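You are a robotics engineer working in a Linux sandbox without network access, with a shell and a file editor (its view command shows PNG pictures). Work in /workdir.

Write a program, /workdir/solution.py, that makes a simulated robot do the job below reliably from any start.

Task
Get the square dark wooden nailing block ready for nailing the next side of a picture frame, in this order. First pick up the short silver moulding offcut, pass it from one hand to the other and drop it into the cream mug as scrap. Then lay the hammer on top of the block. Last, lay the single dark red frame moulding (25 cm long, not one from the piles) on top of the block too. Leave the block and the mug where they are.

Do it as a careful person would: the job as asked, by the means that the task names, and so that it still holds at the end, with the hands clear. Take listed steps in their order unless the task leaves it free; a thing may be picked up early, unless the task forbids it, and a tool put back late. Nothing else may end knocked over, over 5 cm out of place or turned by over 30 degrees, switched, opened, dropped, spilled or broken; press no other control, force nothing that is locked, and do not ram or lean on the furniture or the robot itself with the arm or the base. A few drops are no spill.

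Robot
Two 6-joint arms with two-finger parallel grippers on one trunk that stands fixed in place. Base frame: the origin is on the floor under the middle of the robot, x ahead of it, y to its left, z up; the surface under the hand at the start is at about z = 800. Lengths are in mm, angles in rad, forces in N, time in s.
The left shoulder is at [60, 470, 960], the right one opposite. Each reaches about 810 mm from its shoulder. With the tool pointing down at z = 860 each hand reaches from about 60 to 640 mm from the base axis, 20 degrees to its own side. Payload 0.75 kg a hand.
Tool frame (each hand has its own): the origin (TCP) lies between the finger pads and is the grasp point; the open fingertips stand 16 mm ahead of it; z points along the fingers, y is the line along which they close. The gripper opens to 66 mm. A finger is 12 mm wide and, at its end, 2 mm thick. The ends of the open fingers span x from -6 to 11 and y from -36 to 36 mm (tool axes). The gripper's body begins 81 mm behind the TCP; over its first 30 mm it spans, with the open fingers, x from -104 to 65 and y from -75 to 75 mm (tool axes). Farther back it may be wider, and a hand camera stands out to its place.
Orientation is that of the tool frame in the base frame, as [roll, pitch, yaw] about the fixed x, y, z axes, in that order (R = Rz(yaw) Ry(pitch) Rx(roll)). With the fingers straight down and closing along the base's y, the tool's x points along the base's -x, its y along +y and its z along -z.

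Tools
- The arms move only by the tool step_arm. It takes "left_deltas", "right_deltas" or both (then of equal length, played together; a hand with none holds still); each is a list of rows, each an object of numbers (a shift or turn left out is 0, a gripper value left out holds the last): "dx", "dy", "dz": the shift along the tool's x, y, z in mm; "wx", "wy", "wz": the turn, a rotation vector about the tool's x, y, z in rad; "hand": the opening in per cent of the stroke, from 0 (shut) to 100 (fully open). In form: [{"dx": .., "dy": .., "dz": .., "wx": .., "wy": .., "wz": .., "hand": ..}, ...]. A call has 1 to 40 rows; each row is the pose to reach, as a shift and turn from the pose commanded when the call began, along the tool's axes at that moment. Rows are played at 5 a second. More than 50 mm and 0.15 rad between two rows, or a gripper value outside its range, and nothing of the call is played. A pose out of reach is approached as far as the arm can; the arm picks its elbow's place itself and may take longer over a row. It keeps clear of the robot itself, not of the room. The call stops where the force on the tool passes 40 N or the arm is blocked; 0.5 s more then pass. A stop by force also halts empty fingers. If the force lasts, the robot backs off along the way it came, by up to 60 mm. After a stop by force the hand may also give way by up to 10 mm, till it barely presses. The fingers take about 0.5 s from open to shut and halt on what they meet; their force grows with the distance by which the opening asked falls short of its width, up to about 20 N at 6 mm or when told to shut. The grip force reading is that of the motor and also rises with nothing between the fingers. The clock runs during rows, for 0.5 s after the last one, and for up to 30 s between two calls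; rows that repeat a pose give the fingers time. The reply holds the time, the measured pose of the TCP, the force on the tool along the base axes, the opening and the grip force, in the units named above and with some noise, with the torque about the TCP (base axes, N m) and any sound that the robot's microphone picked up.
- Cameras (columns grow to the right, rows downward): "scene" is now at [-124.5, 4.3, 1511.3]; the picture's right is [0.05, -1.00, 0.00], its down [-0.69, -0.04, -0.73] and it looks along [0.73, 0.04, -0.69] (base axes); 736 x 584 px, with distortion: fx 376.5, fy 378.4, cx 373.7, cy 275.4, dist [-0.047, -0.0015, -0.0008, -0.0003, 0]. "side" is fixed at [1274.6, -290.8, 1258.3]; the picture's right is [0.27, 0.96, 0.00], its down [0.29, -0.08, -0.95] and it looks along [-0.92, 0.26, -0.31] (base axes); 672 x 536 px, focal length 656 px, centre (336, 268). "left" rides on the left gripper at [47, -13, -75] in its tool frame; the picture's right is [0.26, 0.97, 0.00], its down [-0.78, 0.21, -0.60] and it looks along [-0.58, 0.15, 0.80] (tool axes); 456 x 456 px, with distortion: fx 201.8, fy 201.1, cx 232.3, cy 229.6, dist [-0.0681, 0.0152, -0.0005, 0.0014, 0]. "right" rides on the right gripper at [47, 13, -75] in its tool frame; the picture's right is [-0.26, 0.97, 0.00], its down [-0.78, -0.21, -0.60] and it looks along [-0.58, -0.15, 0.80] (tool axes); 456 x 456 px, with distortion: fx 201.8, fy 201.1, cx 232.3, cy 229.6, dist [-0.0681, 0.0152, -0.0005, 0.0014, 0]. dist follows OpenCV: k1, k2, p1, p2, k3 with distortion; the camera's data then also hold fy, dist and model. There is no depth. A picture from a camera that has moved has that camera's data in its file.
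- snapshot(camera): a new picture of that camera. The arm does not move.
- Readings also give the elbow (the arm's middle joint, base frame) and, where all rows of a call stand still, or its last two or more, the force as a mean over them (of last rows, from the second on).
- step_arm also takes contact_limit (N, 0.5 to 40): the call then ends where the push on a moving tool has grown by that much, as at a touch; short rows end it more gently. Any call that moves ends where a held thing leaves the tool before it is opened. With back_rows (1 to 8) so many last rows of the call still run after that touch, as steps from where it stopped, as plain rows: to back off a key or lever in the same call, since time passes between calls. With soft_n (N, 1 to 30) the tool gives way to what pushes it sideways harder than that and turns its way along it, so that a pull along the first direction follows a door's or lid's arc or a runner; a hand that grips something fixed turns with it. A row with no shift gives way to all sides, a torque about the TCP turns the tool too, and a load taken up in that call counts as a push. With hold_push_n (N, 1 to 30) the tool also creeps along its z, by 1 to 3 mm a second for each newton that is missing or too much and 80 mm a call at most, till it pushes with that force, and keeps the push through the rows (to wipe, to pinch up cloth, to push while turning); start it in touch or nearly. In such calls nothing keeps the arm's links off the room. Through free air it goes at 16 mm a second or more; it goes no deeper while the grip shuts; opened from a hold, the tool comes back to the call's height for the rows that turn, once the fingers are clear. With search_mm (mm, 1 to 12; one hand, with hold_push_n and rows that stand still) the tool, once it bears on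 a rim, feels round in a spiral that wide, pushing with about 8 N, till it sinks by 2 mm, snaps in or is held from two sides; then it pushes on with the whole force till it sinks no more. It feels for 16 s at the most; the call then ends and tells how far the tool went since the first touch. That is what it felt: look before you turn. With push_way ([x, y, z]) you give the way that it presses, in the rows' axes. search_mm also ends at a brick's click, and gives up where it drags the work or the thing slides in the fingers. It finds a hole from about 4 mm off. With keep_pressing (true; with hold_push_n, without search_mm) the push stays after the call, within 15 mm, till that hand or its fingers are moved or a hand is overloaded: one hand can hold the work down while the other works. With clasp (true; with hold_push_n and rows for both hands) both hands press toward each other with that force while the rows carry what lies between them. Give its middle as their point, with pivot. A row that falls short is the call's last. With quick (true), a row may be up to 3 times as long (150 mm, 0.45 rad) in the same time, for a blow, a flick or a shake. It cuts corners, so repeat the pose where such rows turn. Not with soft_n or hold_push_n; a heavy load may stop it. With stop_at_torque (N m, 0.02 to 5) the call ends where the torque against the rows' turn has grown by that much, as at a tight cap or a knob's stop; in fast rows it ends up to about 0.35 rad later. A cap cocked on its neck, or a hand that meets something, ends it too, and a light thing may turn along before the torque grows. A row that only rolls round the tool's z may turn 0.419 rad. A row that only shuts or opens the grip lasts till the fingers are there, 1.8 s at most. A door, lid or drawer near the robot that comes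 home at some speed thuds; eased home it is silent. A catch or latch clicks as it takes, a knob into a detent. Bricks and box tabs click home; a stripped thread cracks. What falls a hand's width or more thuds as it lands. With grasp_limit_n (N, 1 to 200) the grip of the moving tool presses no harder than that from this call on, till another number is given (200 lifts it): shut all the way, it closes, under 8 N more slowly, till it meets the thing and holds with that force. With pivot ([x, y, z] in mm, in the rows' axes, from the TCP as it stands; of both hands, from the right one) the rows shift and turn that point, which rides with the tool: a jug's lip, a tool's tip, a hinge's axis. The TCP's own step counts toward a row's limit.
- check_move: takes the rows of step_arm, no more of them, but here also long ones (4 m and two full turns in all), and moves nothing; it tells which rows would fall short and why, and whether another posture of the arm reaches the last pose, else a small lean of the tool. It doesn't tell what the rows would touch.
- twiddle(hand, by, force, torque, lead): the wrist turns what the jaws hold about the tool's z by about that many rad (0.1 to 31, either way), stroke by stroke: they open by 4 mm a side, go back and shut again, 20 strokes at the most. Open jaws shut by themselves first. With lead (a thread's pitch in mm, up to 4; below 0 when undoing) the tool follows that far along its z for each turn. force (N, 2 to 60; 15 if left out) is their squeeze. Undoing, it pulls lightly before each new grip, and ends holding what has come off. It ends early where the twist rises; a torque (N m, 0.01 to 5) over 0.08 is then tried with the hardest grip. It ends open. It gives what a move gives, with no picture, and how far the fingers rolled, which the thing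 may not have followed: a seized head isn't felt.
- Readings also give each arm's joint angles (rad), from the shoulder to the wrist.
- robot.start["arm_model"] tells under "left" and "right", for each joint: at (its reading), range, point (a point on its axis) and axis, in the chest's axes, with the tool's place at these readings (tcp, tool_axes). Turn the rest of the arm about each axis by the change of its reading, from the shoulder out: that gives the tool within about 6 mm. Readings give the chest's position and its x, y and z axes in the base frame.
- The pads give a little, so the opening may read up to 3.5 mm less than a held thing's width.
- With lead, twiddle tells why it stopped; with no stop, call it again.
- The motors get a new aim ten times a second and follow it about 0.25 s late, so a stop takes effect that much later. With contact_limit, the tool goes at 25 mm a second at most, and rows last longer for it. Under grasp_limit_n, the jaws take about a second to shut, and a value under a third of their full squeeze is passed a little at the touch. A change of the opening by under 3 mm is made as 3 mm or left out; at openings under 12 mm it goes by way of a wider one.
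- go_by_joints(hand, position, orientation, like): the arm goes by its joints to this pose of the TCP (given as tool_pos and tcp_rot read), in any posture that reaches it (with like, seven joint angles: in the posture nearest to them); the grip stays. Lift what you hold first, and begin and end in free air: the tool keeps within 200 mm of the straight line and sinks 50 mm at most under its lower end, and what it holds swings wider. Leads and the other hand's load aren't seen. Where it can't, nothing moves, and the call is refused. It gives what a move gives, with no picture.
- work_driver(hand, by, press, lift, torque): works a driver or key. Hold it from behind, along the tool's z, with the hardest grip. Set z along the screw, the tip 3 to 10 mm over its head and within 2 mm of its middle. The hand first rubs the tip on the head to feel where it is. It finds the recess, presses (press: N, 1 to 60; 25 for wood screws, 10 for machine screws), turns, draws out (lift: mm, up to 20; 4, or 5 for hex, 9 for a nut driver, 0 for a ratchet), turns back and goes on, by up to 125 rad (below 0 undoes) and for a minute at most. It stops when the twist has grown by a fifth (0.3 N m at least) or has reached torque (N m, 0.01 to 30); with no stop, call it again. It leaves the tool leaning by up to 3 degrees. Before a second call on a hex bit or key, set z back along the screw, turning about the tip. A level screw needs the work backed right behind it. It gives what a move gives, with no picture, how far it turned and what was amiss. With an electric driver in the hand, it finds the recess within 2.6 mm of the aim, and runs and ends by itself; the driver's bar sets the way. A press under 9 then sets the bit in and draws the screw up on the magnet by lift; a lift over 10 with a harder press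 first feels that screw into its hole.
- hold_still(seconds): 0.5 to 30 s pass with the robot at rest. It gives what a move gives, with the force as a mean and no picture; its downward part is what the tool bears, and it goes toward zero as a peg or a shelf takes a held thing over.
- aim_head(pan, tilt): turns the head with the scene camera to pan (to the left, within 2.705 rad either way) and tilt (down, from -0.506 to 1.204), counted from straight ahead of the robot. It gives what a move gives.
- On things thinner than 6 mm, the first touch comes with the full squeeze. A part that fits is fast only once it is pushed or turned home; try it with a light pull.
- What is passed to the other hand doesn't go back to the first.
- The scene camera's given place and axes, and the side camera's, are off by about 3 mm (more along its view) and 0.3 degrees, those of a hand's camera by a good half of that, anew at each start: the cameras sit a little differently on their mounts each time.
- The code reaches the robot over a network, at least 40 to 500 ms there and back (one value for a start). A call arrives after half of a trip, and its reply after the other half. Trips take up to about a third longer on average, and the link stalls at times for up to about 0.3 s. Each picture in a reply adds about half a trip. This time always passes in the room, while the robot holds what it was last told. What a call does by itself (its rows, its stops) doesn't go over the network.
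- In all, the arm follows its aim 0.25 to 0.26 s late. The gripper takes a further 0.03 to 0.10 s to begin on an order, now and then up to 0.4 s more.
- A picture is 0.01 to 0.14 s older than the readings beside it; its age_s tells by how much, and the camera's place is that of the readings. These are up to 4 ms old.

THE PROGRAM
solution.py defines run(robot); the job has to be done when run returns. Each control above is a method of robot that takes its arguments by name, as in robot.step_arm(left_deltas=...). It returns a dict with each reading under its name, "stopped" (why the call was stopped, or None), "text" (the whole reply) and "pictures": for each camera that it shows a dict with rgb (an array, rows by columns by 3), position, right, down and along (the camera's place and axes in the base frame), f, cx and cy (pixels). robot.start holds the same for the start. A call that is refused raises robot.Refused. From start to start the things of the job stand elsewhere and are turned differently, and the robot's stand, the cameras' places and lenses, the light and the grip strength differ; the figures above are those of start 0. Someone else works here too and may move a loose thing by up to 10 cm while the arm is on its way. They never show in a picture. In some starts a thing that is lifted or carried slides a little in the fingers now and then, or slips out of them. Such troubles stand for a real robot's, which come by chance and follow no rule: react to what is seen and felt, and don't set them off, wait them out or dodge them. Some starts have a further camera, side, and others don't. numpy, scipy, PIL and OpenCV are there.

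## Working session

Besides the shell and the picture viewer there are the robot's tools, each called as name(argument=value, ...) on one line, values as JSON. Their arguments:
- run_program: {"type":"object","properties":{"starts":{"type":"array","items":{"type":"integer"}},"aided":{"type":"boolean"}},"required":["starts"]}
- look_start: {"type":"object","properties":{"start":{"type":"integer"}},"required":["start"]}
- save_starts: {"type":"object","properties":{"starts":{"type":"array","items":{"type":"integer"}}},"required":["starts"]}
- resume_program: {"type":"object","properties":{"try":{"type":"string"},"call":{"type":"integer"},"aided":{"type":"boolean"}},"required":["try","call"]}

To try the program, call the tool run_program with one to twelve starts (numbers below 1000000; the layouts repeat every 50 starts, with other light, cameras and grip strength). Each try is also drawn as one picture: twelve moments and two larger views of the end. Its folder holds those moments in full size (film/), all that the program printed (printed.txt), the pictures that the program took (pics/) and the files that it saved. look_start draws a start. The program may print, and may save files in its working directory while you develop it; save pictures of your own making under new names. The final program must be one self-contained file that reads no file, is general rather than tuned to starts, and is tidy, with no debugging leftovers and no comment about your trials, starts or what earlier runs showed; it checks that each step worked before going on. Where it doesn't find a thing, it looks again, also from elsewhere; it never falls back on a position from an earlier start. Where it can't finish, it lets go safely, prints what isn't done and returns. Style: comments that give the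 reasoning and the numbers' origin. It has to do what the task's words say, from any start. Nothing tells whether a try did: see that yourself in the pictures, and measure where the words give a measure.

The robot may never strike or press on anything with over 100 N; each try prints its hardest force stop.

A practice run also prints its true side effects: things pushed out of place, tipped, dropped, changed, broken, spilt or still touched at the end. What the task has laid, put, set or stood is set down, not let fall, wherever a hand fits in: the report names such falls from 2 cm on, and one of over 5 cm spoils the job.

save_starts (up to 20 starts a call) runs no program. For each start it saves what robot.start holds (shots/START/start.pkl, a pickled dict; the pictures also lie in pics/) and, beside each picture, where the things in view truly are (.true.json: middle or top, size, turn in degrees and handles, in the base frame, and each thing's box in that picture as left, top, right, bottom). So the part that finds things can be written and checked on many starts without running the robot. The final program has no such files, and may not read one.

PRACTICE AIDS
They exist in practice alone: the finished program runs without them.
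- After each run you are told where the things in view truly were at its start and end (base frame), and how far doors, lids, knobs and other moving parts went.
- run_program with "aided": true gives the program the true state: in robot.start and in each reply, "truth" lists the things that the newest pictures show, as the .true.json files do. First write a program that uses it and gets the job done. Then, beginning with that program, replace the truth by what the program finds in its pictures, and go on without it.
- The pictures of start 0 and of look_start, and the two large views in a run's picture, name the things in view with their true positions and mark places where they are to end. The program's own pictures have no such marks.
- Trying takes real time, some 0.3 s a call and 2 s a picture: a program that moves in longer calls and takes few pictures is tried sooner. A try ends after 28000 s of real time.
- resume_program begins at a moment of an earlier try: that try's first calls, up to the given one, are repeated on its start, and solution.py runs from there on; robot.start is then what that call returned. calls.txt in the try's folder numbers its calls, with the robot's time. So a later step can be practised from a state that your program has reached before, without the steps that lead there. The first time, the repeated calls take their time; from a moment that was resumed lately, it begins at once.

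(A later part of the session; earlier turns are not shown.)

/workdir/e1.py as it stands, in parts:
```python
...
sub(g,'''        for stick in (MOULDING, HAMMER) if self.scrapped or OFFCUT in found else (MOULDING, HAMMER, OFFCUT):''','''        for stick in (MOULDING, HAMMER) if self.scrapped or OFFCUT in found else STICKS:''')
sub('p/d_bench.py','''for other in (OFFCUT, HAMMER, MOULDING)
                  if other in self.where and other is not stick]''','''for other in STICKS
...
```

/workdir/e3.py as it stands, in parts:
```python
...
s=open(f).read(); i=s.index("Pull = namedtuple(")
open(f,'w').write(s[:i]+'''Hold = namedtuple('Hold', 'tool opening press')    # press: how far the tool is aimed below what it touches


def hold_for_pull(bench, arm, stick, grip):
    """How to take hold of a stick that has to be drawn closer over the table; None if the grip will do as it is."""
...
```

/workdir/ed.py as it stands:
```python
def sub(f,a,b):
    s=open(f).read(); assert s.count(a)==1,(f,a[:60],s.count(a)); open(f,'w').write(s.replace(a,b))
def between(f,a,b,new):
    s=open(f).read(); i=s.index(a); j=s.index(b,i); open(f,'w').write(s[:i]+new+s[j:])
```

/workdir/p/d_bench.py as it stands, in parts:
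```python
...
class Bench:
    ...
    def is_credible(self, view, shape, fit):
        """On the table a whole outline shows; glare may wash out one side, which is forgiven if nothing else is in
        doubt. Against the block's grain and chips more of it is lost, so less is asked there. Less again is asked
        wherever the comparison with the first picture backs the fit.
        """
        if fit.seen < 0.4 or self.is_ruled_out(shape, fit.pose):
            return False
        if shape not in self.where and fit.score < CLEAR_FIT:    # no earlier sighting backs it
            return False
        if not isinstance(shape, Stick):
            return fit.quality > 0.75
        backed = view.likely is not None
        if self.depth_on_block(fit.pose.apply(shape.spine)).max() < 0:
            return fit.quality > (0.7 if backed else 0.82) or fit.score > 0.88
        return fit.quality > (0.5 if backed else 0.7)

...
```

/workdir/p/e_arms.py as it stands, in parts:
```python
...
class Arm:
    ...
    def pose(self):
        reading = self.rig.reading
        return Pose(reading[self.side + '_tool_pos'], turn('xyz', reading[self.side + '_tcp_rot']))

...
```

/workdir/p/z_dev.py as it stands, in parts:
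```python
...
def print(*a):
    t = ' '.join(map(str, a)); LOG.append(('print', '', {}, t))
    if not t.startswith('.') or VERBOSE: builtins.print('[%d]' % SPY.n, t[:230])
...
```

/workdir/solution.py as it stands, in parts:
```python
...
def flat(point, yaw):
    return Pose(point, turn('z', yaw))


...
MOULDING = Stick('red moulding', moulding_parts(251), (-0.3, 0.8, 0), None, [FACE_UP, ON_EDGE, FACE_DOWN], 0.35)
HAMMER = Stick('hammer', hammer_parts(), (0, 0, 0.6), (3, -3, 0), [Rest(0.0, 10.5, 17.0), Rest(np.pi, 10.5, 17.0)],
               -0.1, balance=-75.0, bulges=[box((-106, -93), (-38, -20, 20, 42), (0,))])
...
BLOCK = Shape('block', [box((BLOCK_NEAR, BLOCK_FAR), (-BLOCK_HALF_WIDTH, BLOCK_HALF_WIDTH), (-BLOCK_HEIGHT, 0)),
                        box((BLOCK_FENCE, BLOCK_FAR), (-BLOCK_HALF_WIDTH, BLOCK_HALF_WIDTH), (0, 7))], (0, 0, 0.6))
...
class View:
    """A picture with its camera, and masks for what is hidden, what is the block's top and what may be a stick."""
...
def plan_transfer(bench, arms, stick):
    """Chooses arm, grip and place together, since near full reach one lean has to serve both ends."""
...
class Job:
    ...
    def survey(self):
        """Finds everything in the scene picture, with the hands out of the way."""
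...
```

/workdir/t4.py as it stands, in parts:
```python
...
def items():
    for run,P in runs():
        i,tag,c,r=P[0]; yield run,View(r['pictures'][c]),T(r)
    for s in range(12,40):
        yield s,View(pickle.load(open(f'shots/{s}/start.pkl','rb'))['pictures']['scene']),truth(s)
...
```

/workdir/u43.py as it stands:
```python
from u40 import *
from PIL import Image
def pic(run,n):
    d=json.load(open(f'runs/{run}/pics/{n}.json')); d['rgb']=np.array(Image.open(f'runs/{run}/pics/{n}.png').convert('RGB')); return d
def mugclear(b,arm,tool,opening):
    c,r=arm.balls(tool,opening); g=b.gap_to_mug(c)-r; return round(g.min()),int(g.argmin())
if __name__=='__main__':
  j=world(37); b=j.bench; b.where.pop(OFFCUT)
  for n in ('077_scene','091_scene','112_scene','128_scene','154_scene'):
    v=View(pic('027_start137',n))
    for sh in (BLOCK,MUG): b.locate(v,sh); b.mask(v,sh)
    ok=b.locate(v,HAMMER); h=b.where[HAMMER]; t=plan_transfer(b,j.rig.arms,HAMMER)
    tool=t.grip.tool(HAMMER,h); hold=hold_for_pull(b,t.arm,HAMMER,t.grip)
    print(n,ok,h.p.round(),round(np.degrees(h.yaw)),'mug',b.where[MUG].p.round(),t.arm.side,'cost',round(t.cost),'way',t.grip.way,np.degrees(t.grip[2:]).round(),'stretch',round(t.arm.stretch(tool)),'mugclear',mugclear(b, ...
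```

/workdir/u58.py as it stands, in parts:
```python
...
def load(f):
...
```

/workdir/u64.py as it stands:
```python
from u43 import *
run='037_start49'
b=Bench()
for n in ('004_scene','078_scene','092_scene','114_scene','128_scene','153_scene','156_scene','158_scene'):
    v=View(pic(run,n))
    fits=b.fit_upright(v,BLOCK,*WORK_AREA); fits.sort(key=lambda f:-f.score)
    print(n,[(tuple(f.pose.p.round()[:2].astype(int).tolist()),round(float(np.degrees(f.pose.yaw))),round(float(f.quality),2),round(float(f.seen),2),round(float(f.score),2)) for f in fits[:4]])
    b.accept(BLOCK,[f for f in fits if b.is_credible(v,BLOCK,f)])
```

```bash
cd /workdir && cat runs/037_start40/printed.txt; grep -v -E 'step_arm$|snapshot$|aim_head$' runs/037_start40/calls.txt | head -20; cat p/z_dev.py; cat p/zz_faults.py; cat build.py bf.py
```

```text
Done.

# ---------------------------------------------------------------- dev only
import pickle, time, sys, builtins
LOG = []; TR = {}
KEY = {'silver offcut': 'silver', 'red moulding': 'twenty', 'hammer': 'hammer', 'mug': 'mug', 'block': 'nailinT'}
def print(*a):
    t = ' '.join(map(str, a)); LOG.append(('print', '', {}, t))
    if not t.startswith('.') or VERBOSE: builtins.print('[%d]' % SPY.n, t[:230])
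VERBOSE = False
class Spy:
    def __init__(s, robot):
        s._r = robot; s.start = robot.start; s.Refused = robot.Refused; s.n = 0; s.last = robot.start
        LOG.append(('start', '', {}, robot.start))
    def __getattr__(s, name):
        f = getattr(s._r, name)
        def g(**k):
            r = f(**k); s.n += 1
            fr = sys._getframe(1); st = []
            while fr and len(st) < 8: st.append(fr.f_code.co_name); fr = fr.f_back
            tag = next((n for n in st if n not in ('view', 'call', 'move', 'settle', 'fingers', 'release', 'g', 'w', 'sink', 'play')), '')
            LOG.append((name, tag, k, r))
            if name == 'snapshot':
                r['reading'] = s.last
                for t in r.get('truth', []): TR[t['name'][:6] + ('T' if 'top' in t else '')] = t
            else: s.last = r
            if r['stopped'] and 'as much as was asked' not in r['text'] or 'out of reach' in r['text'] or 'thud' in r['text']:
                print('!!', tag, [l[:110] for l in r['text'].split('\n') if not l.startswith(('left_', 'right_', 'chest', 'head', 't:', 'left joints', 'right joints'))])
            return r
        return g
def truepose(shape):
    t = TR.get(KEY[shape.name])
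    if t is None: return None
    if shape is BLOCK: return flat(t['top'], np.radians(t['yaw'] + 90))
    p = flat(t['centre'], np.radians(t['yaw']))
    return flat([*p.apply([-19, 0, 0])[:2], MUG_RIM], 0) if shape is MUG else Pose(p.apply([0, -3 * (shape is HAMMER), 0]), p.R)
def err(shape, pose):
    t = truepose(shape)
    if t is None or pose is None: return str(pose)
    a = getattr(shape, 'balance', np.zeros(3))
    d = t.inv().apply(pose.apply(a)) - a
    return '%s(%.0f %.0f %.0f y%.0f r%.0f|t%s)' % (shape.name[:3], *d, np.degrees(wrap(pose.yaw - t.yaw)), np.degrees(np.arctan2(pose.R[2, 1], pose.R[2, 2])), TR[KEY[shape.name]].get('tilt'))
LASTFIT = []
_best = best_of
def best_of(fits):
    f = _best(fits); LASTFIT.append('q%.2f/%.1f' % (f.quality, f.seen)); return f
def hook(cls, name, after):
    f = getattr(cls, name)
    def w(*a, **k):
        del LASTFIT[:]
        try: r = f(*a, **k)
        except Setback: print('.' + name, 'setback', LASTFIT[-2:]); raise
        after(r, *a, **k); return r
    setattr(cls, name, w)
def inhand(tag, job, arm):
    if TR and arm.load:
        job.rig.view(arm.side); print('.' + tag, err(arm.load, arm.pose @ arm.held), 'w', arm.width)
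hook(Job, 'survey', lambda r, j: print('.survey', *[err(s, j.bench.where[s]) for s in (BLOCK, MUG, *j.found)], *LASTFIT, 'mug', j.scrapped))
hook(Job, 'look_at_stick', lambda r, j, arm, s, p: print('.look', err(s, r), *LASTFIT))
hook(Job, 'look_at_offer', lambda r, j, g, t, p, sp: (print('.offer', r and np.round(t.pose.R.T @ (r.p - g.pose.p)), *LASTFIT), sp == 36 and inhand('offered', j, g)))
hook(Job, 'look_at_mug', lambda r, j, arm: print('.mug', r, err(MUG, j.bench.where[MUG]), err(OFFCUT, arm.pose @ arm.held), *LASTFIT))
hook(Job, 'pick', lambda r, j, arm, s, g: inhand('lifted %s w%d p%.0f r%.0f' % (arm.side, g.way, *np.degrees(g[2:])), j, arm))
hook(Job, 'pull_closer', lambda r, j, a, s, h: print('pulled', s.name, h[1:]))
hook(Arm, 'sink', lambda r, a, g, *k: print('.sink', r, 'left %.0f' % (a.pose.p[2] - g.p[2]), 'xy', (a.pose.p - g.p)[:2].round(), 'Fz', a.rig.reading[a.side + '_wrist_force'][2]))
hook(Job, 'carry', lambda r, j, arm, g: inhand('carried', j, arm))
hook(Job, 'look_at_load', lambda r, j, a: print('.load', a.held.apply([50 * np.sign(a.held.R[2, 0]), 0, 0]).round(), *LASTFIT))
_run = run
def run(robot):
    global SPY
    SPY = Spy(robot); t0 = time.process_time()
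    try: _run(SPY)
    finally:
        print('t', SPY.last['t'], 'cpu %.0f' % (time.process_time() - t0)); pickle.dump(LOG, open('log.pkl', 'wb'))

# ---------------------------------------------------------------- dev only: staged mishaps
FAULTS = set(); _run2 = run
def run(robot):
    m = next(t for t in robot.start['truth'] if t['name'] == 'mug')['centre']; table = FAULTSET
    FAULTS.update(table[min(table, key=lambda k: abs(k[0] - m[0]) + abs(k[1] - m[1]))].split(',')); _run2(robot)
def once(name):
    if name in FAULTS:
        FAULTS.discard(name); print('FAULT', name); return True
def fumble(arm):
    arm.rig.robot.step_arm(**{arm.side + '_deltas': [{'hand': 100}] * 5 + [{'hand': 0}] * 4})
_drop = Job.drop_into_mug
def drop(j, arm):
    if once('setdown'): raise Setback('staged')
    if once('offcut'): fumble(arm)
    _drop(j, arm)
Job.drop_into_mug = drop
_mug = Job.look_at_mug
def mug(j, arm):
    if once('overmug'): fumble(arm)
    if once('rim'):
        arm.move(arm.pose.shifted((-30, 25, 0))); fumble(arm)
    return _mug(j, arm)
Job.look_at_mug = mug
_carry = Job.carry
def carry(j, arm, goal):
    k = arm.load.name[:3]
    if arm.load is not OFFCUT and once('edge_' + k):
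        path = arm.path(arm.pose, goal, 60)
        stop = next(p for p in path if j.bench.depth_on_block((p @ arm.held).apply(arm.load.balance)) > -22)
        _carry(j, arm, stop); fumble(arm)
    if arm.load is MOULDING and once('side_red'):
        here = j.bench.where[BLOCK].inv() @ goal @ arm.held
        stop = j.bench.where[BLOCK] @ flat([-15, 126, 2], np.pi * (np.cos(here.yaw) < 0)) @ arm.held.inv()
        _carry(j, arm, stop.raised(30)); arm.settle(stop.raised(20)); arm.move(stop.raised(8), 8)
        arm.rig.robot.step_arm(**{arm.side + '_deltas': [{'hand': 60}] * 5 + [{'hand': 0}] * 4})
    _carry(j, arm, goal)
    if arm.load is not OFFCUT and once('block_' + k): fumble(arm)
Job.carry = carry
_locate = Bench.locate
def locate(b, view, shape, *a):
    if once('miss_' + shape.name[:3]) or once('miss2_' + shape.name[:3]) or once('miss3_' + shape.name[:3]): return False
    return _locate(b, view, shape, *a)
Bench.locate = locate
_hold = hold_for_pull
def hold_for_pull(bench, arm, stick, grip):
    global MAX_STRETCH
    if once('pull_' + stick.name[:3]):
        real = arm.stretch; calls = []
        def fake(pose):
            calls.append(1); return 700 if len(calls) == 1 else real(pose)
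        arm.stretch = fake
        try: return _hold(bench, arm, stick, grip)
        finally: del arm.stretch
    return _hold(bench, arm, stick, grip)
_done = Job.is_done
def done(j, stick):
    if stick is OFFCUT and 'skip' in FAULTS: j.survey() if j.found is None else 0; return True
    if stick is HAMMER and 'noham' in FAULTS: return True
    if stick is not OFFCUT and 'only' in FAULTS: return True
    return _done(j, stick)
Job.is_done = done
import sys,glob
parts=sorted(glob.glob('p/[a-g]_*.py'))+['p/%s.py'%a for a in sys.argv[1:]]
open('solution.py','w').write(''.join(open(f).read() for f in parts))
compile(open('solution.py').read(),'solution.py','exec')
# bf.py START:flag,flag ... : dev build with staged faults per layout
import sys,os
from tr import truth
t={tuple(truth(int(a.split(':')[0])%50)['mug']['centre'][:2]):a.split(':')[1] for a in sys.argv[1:]}
os.system('python build.py z_dev zz_faults'); s=open('solution.py').read(); open('solution.py','w').write(s.replace('FAULTSET',repr(t))); print(t)
```

```bash
cd /workdir && python - <<'EOF'
from ed import *
sub('p/d_bench.py',"""        if not isinstance(shape, Stick):
            return fit.quality > 0.75
""","""        if not isinstance(shape, Stick):
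            # What lies across block or mug hides some of its outline, so less is asked where it last stood.
            unmoved = shape in self.where and np.linalg.norm(fit.pose.p - self.where[shape].p) < 15
            return fit.quality > (0.55 if unmoved else 0.75)
""")
EOF
python u64.py | cut -c1-80 | tail -3; python build.py z_dev
```

```text
153_scene [((518, 47), 0, 0.74, 1.0, 0.91), ((520, 47), 0, 0.73, 1.0, 0.9), ((51
156_scene [((519, 46), 0, 0.74, 1.0, 0.92), ((519, 46), 0, 0.72, 1.0, 0.88), ((5
158_scene [((521, 48), 0, 0.73, 1.0, 0.9), ((519, 48), 0, 0.72, 1.0, 0.89), ((51
```

run_program(starts=[49,40,429])

```text
start 49: the program ran to its end; ended at 282 s after 154 calls; force stops 0; side effects: none; picture: runs/038_start49/film.png
truly, at the start (base frame, mm): silver moulding offcut middle [314.0, 402.0, 809.0], turned -170.0 degrees; mug middle [283.0, -183.0, 847.0], turned -24.0 degrees; hammer middle [468.0, -205.0, 810.0], turned -86.0 degrees; nailing block top [522.0, 50.0, 830.0], turned -91.0 degrees; twenty-five centimetre red frame moulding middle [395.0, 255.0, 809.0], turned 6.0 degrees; nailing block middle [530.0, 50.0, 818.0], turned -90.0 degrees
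truly, at the end (base frame, mm): silver moulding offcut middle [264.0, -186.0, 837.0], turned 70.0 degrees; mug middle [283.0, -183.0, 847.0], turned -24.0 degrees; hammer middle [504.0, 2.0, 840.0], turned -167.0 degrees; nailing block top [522.0, 48.0, 830.0], turned -91.0 degrees; twenty-five centimetre red frame moulding middle [479.0, 97.0, 839.0], turned 17.0 degrees; drill speed switch middle [423.0, -537.0, 826.0], slid to 0.0 (shut 0.0, open 10.0); cordless drill middle [423.0, -610.0, 825.0], turned -3.0 degrees; charcoal picture frame middle [294.0, -624.0, 827.0], turned -92.0 degrees; drill trigger middle [448.0, -607.0, 825.0], slid to -0.0 (shut 0.0, open 8.0); black picture frame middle [292.0, -622.0, 809.0], turned -90.0 degrees; drill clutch ring middle [487.0, -568.0, 825.0], turned to -0.0 degrees (shut 0.0, open 288.0); drill chuck middle [520.0, -570.0, 824.0], turned to -0.0 degrees (shut 0.0, open 360.0); rear battery catch middle [386.0, -699.0, 826.0], turned to -0.0 degrees (shut 0.0, open 10.0); drill battery middle [414.0, -699.0, 825.0], turned -3.0 degrees; black spacer strip middle [566.0, -670.0, 803.0], turned -161.0 degrees; black spacer strip middle [582.0, -655.0, 803.0], turned -161.0 degrees
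truly, parts that move: drill speed switch slides from 0 (shut) to 10 (open) mm: 0 at the start, 0 to 0 on the way, 0 at the end; drill trigger slides from 0 (shut) to 8 (open) mm: -0 at the start, -0 to -0 on the way, -0 at the end; drill clutch ring turns from 0 (shut) to 288 (open) degrees: -0 at the start, -0 to -0 on the way, -0 at the end; drill chuck turns from 0 (shut) to 360 (open) degrees: -0 at the start, -0 to -0 on the way, -0 at the end; rear battery catch turns from 0 (shut) to 10 (open) degrees: -0 at the start, -0 to -0 on the way, -0 at the end; front clamp screw turns from 0 (shut) to 1440 (open) degrees: 0 at the start, 0 to 0 on the way, 0 at the end; red mini drawer slides from 0 (shut) to 88 (open) mm: 0 at the start, 0 to 0 on the way, 0 at the end; blue mini drawer slides from 0 (shut) to 88 (open) mm: -0 at the start, -0 to -0 on the way, -0 at the end
[16] !! pick ['stopped in row 5 (left hand): the held thing left the tool; the commanded pose is now the measured one']
[16] Setback: the silver offcut slipped in the left hand.
[34] !! pick ['stopped in row 8 (left hand): the held thing left the tool; the commanded pose is now the measured one']
[34] Setback: the silver offcut slipped in the left hand.
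[154] Done.
[154] t 281.5 cpu 31

start 40: the program ran to its end; ended at 218 s after 135 calls; force stops 0; side effects: none; picture: runs/038_start40/film.png
truly, at the start (base frame, mm): silver moulding offcut middle [370.0, 350.0, 809.0], turned 168.0 degrees; mug middle [358.0, -240.0, 847.0], turned 134.0 degrees; hammer middle [586.0, -197.0, 810.0], turned -95.0 degrees; nailing block top [572.0, 100.0, 830.0], turned -91.0 degrees; twenty-five centimetre red frame moulding middle [482.0, 250.0, 809.0], turned 178.0 degrees; nailing block middle [580.0, 100.0, 818.0], turned -90.0 degrees
truly, at the end (base frame, mm): silver moulding offcut middle [372.0, -273.0, 856.0], turned 62.0 degrees; mug middle [358.0, -240.0, 847.0], turned 134.0 degrees; hammer middle [492.0, 13.0, 840.0], turned -152.0 degrees; nailing block top [571.0, 100.0, 830.0], turned -91.0 degrees; twenty-five centimetre red frame moulding middle [530.0, 147.0, 839.0], turned -164.0 degrees; charcoal picture frame middle [344.0, -574.0, 827.0], turned -92.0 degrees; black picture frame middle [342.0, -572.0, 809.0], turned -90.0 degrees; drill speed switch middle [473.0, -487.0, 826.0], slid to 0.0 (shut 0.0, open 10.0); cordless drill middle [473.0, -560.0, 825.0], turned -3.0 degrees; drill trigger middle [498.0, -557.0, 825.0], slid to -0.0 (shut 0.0, open 8.0); rear battery catch middle [436.0, -649.0, 826.0], turned to -0.0 degrees (shut 0.0, open 10.0); drill clutch ring middle [537.0, -518.0, 825.0], turned to -0.0 degrees (shut 0.0, open 288.0); drill battery middle [464.0, -649.0, 825.0], turned -3.0 degrees; drill chuck middle [570.0, -520.0, 824.0], turned to -0.0 degrees (shut 0.0, open 360.0); bronze water bottle middle [605.0, -742.0, 919.0], turned -90.0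 degrees; black spacer strip middle [616.0, -620.0, 803.0], turned -161.0 degrees
truly, parts that move: drill speed switch slides from 0 (shut) to 10 (open) mm: 0 at the start, 0 to 0 on the way, 0 at the end; drill trigger slides from 0 (shut) to 8 (open) mm: -0 at the start, -0 to -0 on the way, -0 at the end; rear battery catch turns from 0 (shut) to 10 (open) degrees: -0 at the start, -0 to -0 on the way, -0 at the end; drill clutch ring turns from 0 (shut) to 288 (open) degrees: -0 at the start, -0 to -0 on the way, -0 at the end; drill chuck turns from 0 (shut) to 360 (open) degrees: -0 at the start, -0 to -0 on the way, -0 at the end; red mini drawer slides from 0 (shut) to 88 (open) mm: 0 at the start, 0 to 0 on the way, 0 at the end; green mini drawer slides from 0 (shut) to 88 (open) mm: -0 at the start, -0 to -0 on the way, -0 at the end; pink mini drawer slides from 0 (shut) to 88 (open) mm: -0 at the start, -0 to -0 on the way, -0 at the end
[103] pulled red moulding (0, 4)
[135] Done.
[135] t 217.7 cpu 28

start 429: the program ran to its end; ended at 214 s after 123 calls; force stops 1, the hardest at 40 N; side effects: none; picture: runs/038_start429/film.png
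truly, at the start (base frame, mm): silver moulding offcut middle [381.0, 406.0, 809.0], turned 171.0 degrees; mug middle [286.0, -233.0, 847.0], turned -79.0 degrees; hammer middle [595.0, -235.0, 810.0], turned -77.0 degrees; nailing block top [522.0, 50.0, 830.0], turned -91.0 degrees; twenty-five centimetre red frame moulding middle [473.0, 365.0, 809.0], turned -87.0 degrees; nailing block middle [530.0, 50.0, 818.0], turned -90.0 degrees
truly, at the end (base frame, mm): silver moulding offcut middle [280.0, -225.0, 838.0], turned 72.0 degrees; mug middle [286.0, -233.0, 847.0], turned -79.0 degrees; hammer middle [482.0, 1.0, 840.0], turned -163.0 degrees; nailing block top [522.0, 52.0, 830.0], turned -91.0 degrees; twenty-five centimetre red frame moulding middle [492.0, 116.0, 839.0], turned 17.0 degrees; drill speed switch middle [423.0, -537.0, 826.0], slid to 0.0 (shut 0.0, open 10.0); cordless drill middle [423.0, -610.0, 825.0], turned -3.0 degrees; charcoal picture frame middle [294.0, -624.0, 827.0], turned -92.0 degrees; drill trigger middle [448.0, -608.0, 825.0], slid to -0.0 (shut 0.0, open 8.0); black picture frame middle [292.0, -622.0, 809.0], turned -90.0 degrees; drill clutch ring middle [487.0, -568.0, 825.0], turned to -0.0 degrees (shut 0.0, open 288.0); drill chuck middle [520.0, -570.0, 824.0], turned to -0.0 degrees (shut 0.0, open 360.0); rear battery catch middle [385.0, -699.0, 826.0], turned to -0.0 degrees (shut 0.0, open 10.0); drill battery middle [414.0, -699.0, 825.0], turned -3.0 degrees; black spacer strip middle [566.0, -671.0, 803.0], turned -161.0 degrees; black spacer strip middle [581.0, -655.0, 803.0], turned -161.0 degrees
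truly, parts that move: drill speed switch slides from 0 (shut) to 10 (open) mm: 0 at the start, 0 to 0 on the way, 0 at the end; drill trigger slides from 0 (shut) to 8 (open) mm: -0 at the start, -0 to -0 on the way, -0 at the end; drill clutch ring turns from 0 (shut) to 288 (open) degrees: -0 at the start, -0 to -0 on the way, -0 at the end; drill chuck turns from 0 (shut) to 360 (open) degrees: -0 at the start, -0 to -0 on the way, -0 at the end; rear battery catch turns from 0 (shut) to 10 (open) degrees: -0 at the start, -0 to -0 on the way, -0 at the end; blue mini drawer slides from 0 (shut) to 88 (open) mm: -0 at the start, -0 to -0 on the way, -0 at the end; red mini drawer slides from 0 (shut) to 88 (open) mm: 0 at the start, 0 to 0 on the way, 0 at the end; front clamp screw turns from 0 (shut) to 1440 (open) degrees: 0 at the start, 0 to 0 on the way, 0 at the end
[75] !! pick ['stops so far: 1, the hardest at 40 N', 'stopped in row 3 (right hand): the force on the tool passed its limit at 40 N (the readings are from after the']
[123] Done.
[123] t 213.6 cpu 23
```

```bash
cd /workdir && grep -n "unmoved" p/d_bench.py && grep -c "dev only" solution.py; cat > u66.py <<'EOF'
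# replay of the surveys of 037_start49 with the present code
from u43 import *
import pickle
run='037_start49'
st=pickle.load(open('runs/038_start49/log.pkl','rb'))[0][3]
class R: start=st; Refused=Exception
j=Job(R()); j.withdraw=lambda:None; j.rig.call=lambda *a,**k:None
for n in ('004_scene','078_scene','092_scene','128_scene','153_scene'):
    j.rig.view=lambda cam:View(pic(run,n))
    if n=='078_scene': j.passed=True
    if n=='128_scene': j.bench.carried.add(HAMMER); j.bench.where[HAMMER]=flat([455,0,840],np.radians(-165))
    if n=='153_scene': j.bench.carried.add(MOULDING); j.bench.where[MOULDING]=flat([470,135,885],np.radians(35))
    j.survey(); b=j.bench
    print(n,j.scrapped,[(s.name,b.where[s].p.round().tolist(),round(np.degrees(b.where[s].yaw))) for s in (BLOCK,*j.found)])
t=plan_transfer(b,j.rig.arms,MOULDING); print(t.cost,t.arm.side,t.grip,t.place.p.round(),np.degrees(t.place.yaw))
EOF
python u66.py; python - <<'EOF'
import pickle,numpy as np
L=pickle.load(open('/workdir/runs/038_start429/log.pkl','rb')); n=0
for name,tag,k,r in L[1:]:
    if name=='print':
        if 68<=n<=82: print('   ',r[:160])
        continue
    n+=1
    if 70<=n<=80 and name=='step_arm':
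        rows=k['right_deltas']; print(n,tag,len(rows),{a:round(v,1) for a,v in rows[-1].items() if a[0] in 'dh'},r['right_tool_pos'],r['right_wrist_force'],r['right_gripper_width'],r['stopped'])
EOF
```

```text
110:            unmoved = shape in self.where and np.linalg.norm(fit.pose.p - self.where[shape].p) < 15
111:            return fit.quality > (0.55 if unmoved else 0.75)
1
004_scene False [('block', [519.0, 50.0, 830.0], 0), ('hammer', [460.0, -207.0, 810.0], -87), ('red moulding', [396.0, 256.0, 809.0], 6), ('silver offcut', [314.0, 403.0, 809.0], -170)]
078_scene True [('block', [519.0, 50.0, 830.0], 0), ('hammer', [460.0, -207.0, 810.0], -87), ('red moulding', [396.0, 256.0, 809.0], 6)]
092_scene True [('block', [520.0, 50.0, 830.0], 0), ('hammer', [460.0, -207.0, 810.0], -87), ('red moulding', [396.0, 256.0, 809.0], 6)]
128_scene True [('block', [519.0, 47.0, 830.0], 0), ('hammer', [446.0, 4.0, 840.0], -168), ('red moulding', [396.0, 256.0, 809.0], 6)]
153_scene True [('block', [519.0, 47.0, 830.0], 0), ('hammer', [446.0, 3.0, 840.0], -168), ('red moulding', [468.0, 129.0, 839.0], 40)]
25.057848606396128 left Grip(along=np.float64(0.0), way=1, pitch=np.float64(0.08726646259971647), roll=np.float64(0.0)) [488. 102. 839.] 15.150711998267141
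    .look <<run_path>.Pose object at 0x7f189d433f50> q0.79/0.4
70 pick 2 {'dx': 7.6, 'dy': 8.5, 'dz': 20.2} [587.8, -149.4, 845.5] [10.8, -4.8, 19.2] 45.9 None
71 pick 2 {'dx': 8.6, 'dy': 8.2, 'dz': 18.8} [587.5, -148.4, 845.2] [-9.4, -15.5, 26.0] 45.5 None
72 pick 2 {'dx': -8.5, 'dy': -0.4, 'dz': -9.8} [578.9, -144.5, 830.8] [-18.8, -13.4, 12.1] 45.2 None
    .sink True left 33 xy [-1.  0.] Fz 12.1
73 pick 2 {'hand': 0.0} [576.8, -142.4, 830.5] [-20.6, -12.8, 13.0] 16.4 None
74 pick 9 {'dx': -50.9, 'dy': 0.7, 'dz': -61.1, 'hand': 0.0} [563.9, -136.1, 859.5] [1.1, -0.8, -11.1] 16.4 None
75 pick 4 {'dx': -25.2, 'dy': -6.6, 'dz': -45.6, 'hand': 0.0} [570.5, -137.7, 890.8] [-11.7, -4.7, -1.2] 16.4 stopped in row 3 (right hand): the force on the tool passed its limit at 40 N (the readings are from after the stop); the commanded pose is now the measured one
    !! pick ['stops so far: 1, the hardest at 40 N', 'stopped in row 3 (right hand): the force on the tool passed its limit at 40 N (the readings are from after the
76 pick 2 {'dx': -7.7, 'dy': -4.7, 'dz': -18.7, 'hand': 0.0} [573.5, -142.2, 894.6] [-22.7, -7.5, -6.1] 16.4 None
77 pick 2 {'dx': -9.2, 'dy': -2.6, 'dz': -12.5, 'hand': 0.0} [576.1, -142.6, 895.0] [35.3, 12.9, -4.3] 16.4 None
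78 pick 2 {'dx': -9.7, 'dy': -0.2, 'dz': -11.5, 'hand': 0.0} [577.5, -142.2, 912.2] [36.2, 13.3, -4.7] 16.4 None
79 carry 25 {'dx': -112.6, 'dy': 1.2, 'dz': 113.9, 'hand': 0.0} [550.6, 13.9, 919.8] [-21.9, -29.2, -4.6] 16.4 None
```

```bash
cd /workdir && python build.py && grep -c "dev only" solution.py; cp solution.py old/solution_039.py && cp -r p old/p_039 && awk 'length>120' solution.py | wc -l; python -m pyflakes solution.py 2>&1 | head
```

```text
0
0
python3.13: No module named pyflakes
```

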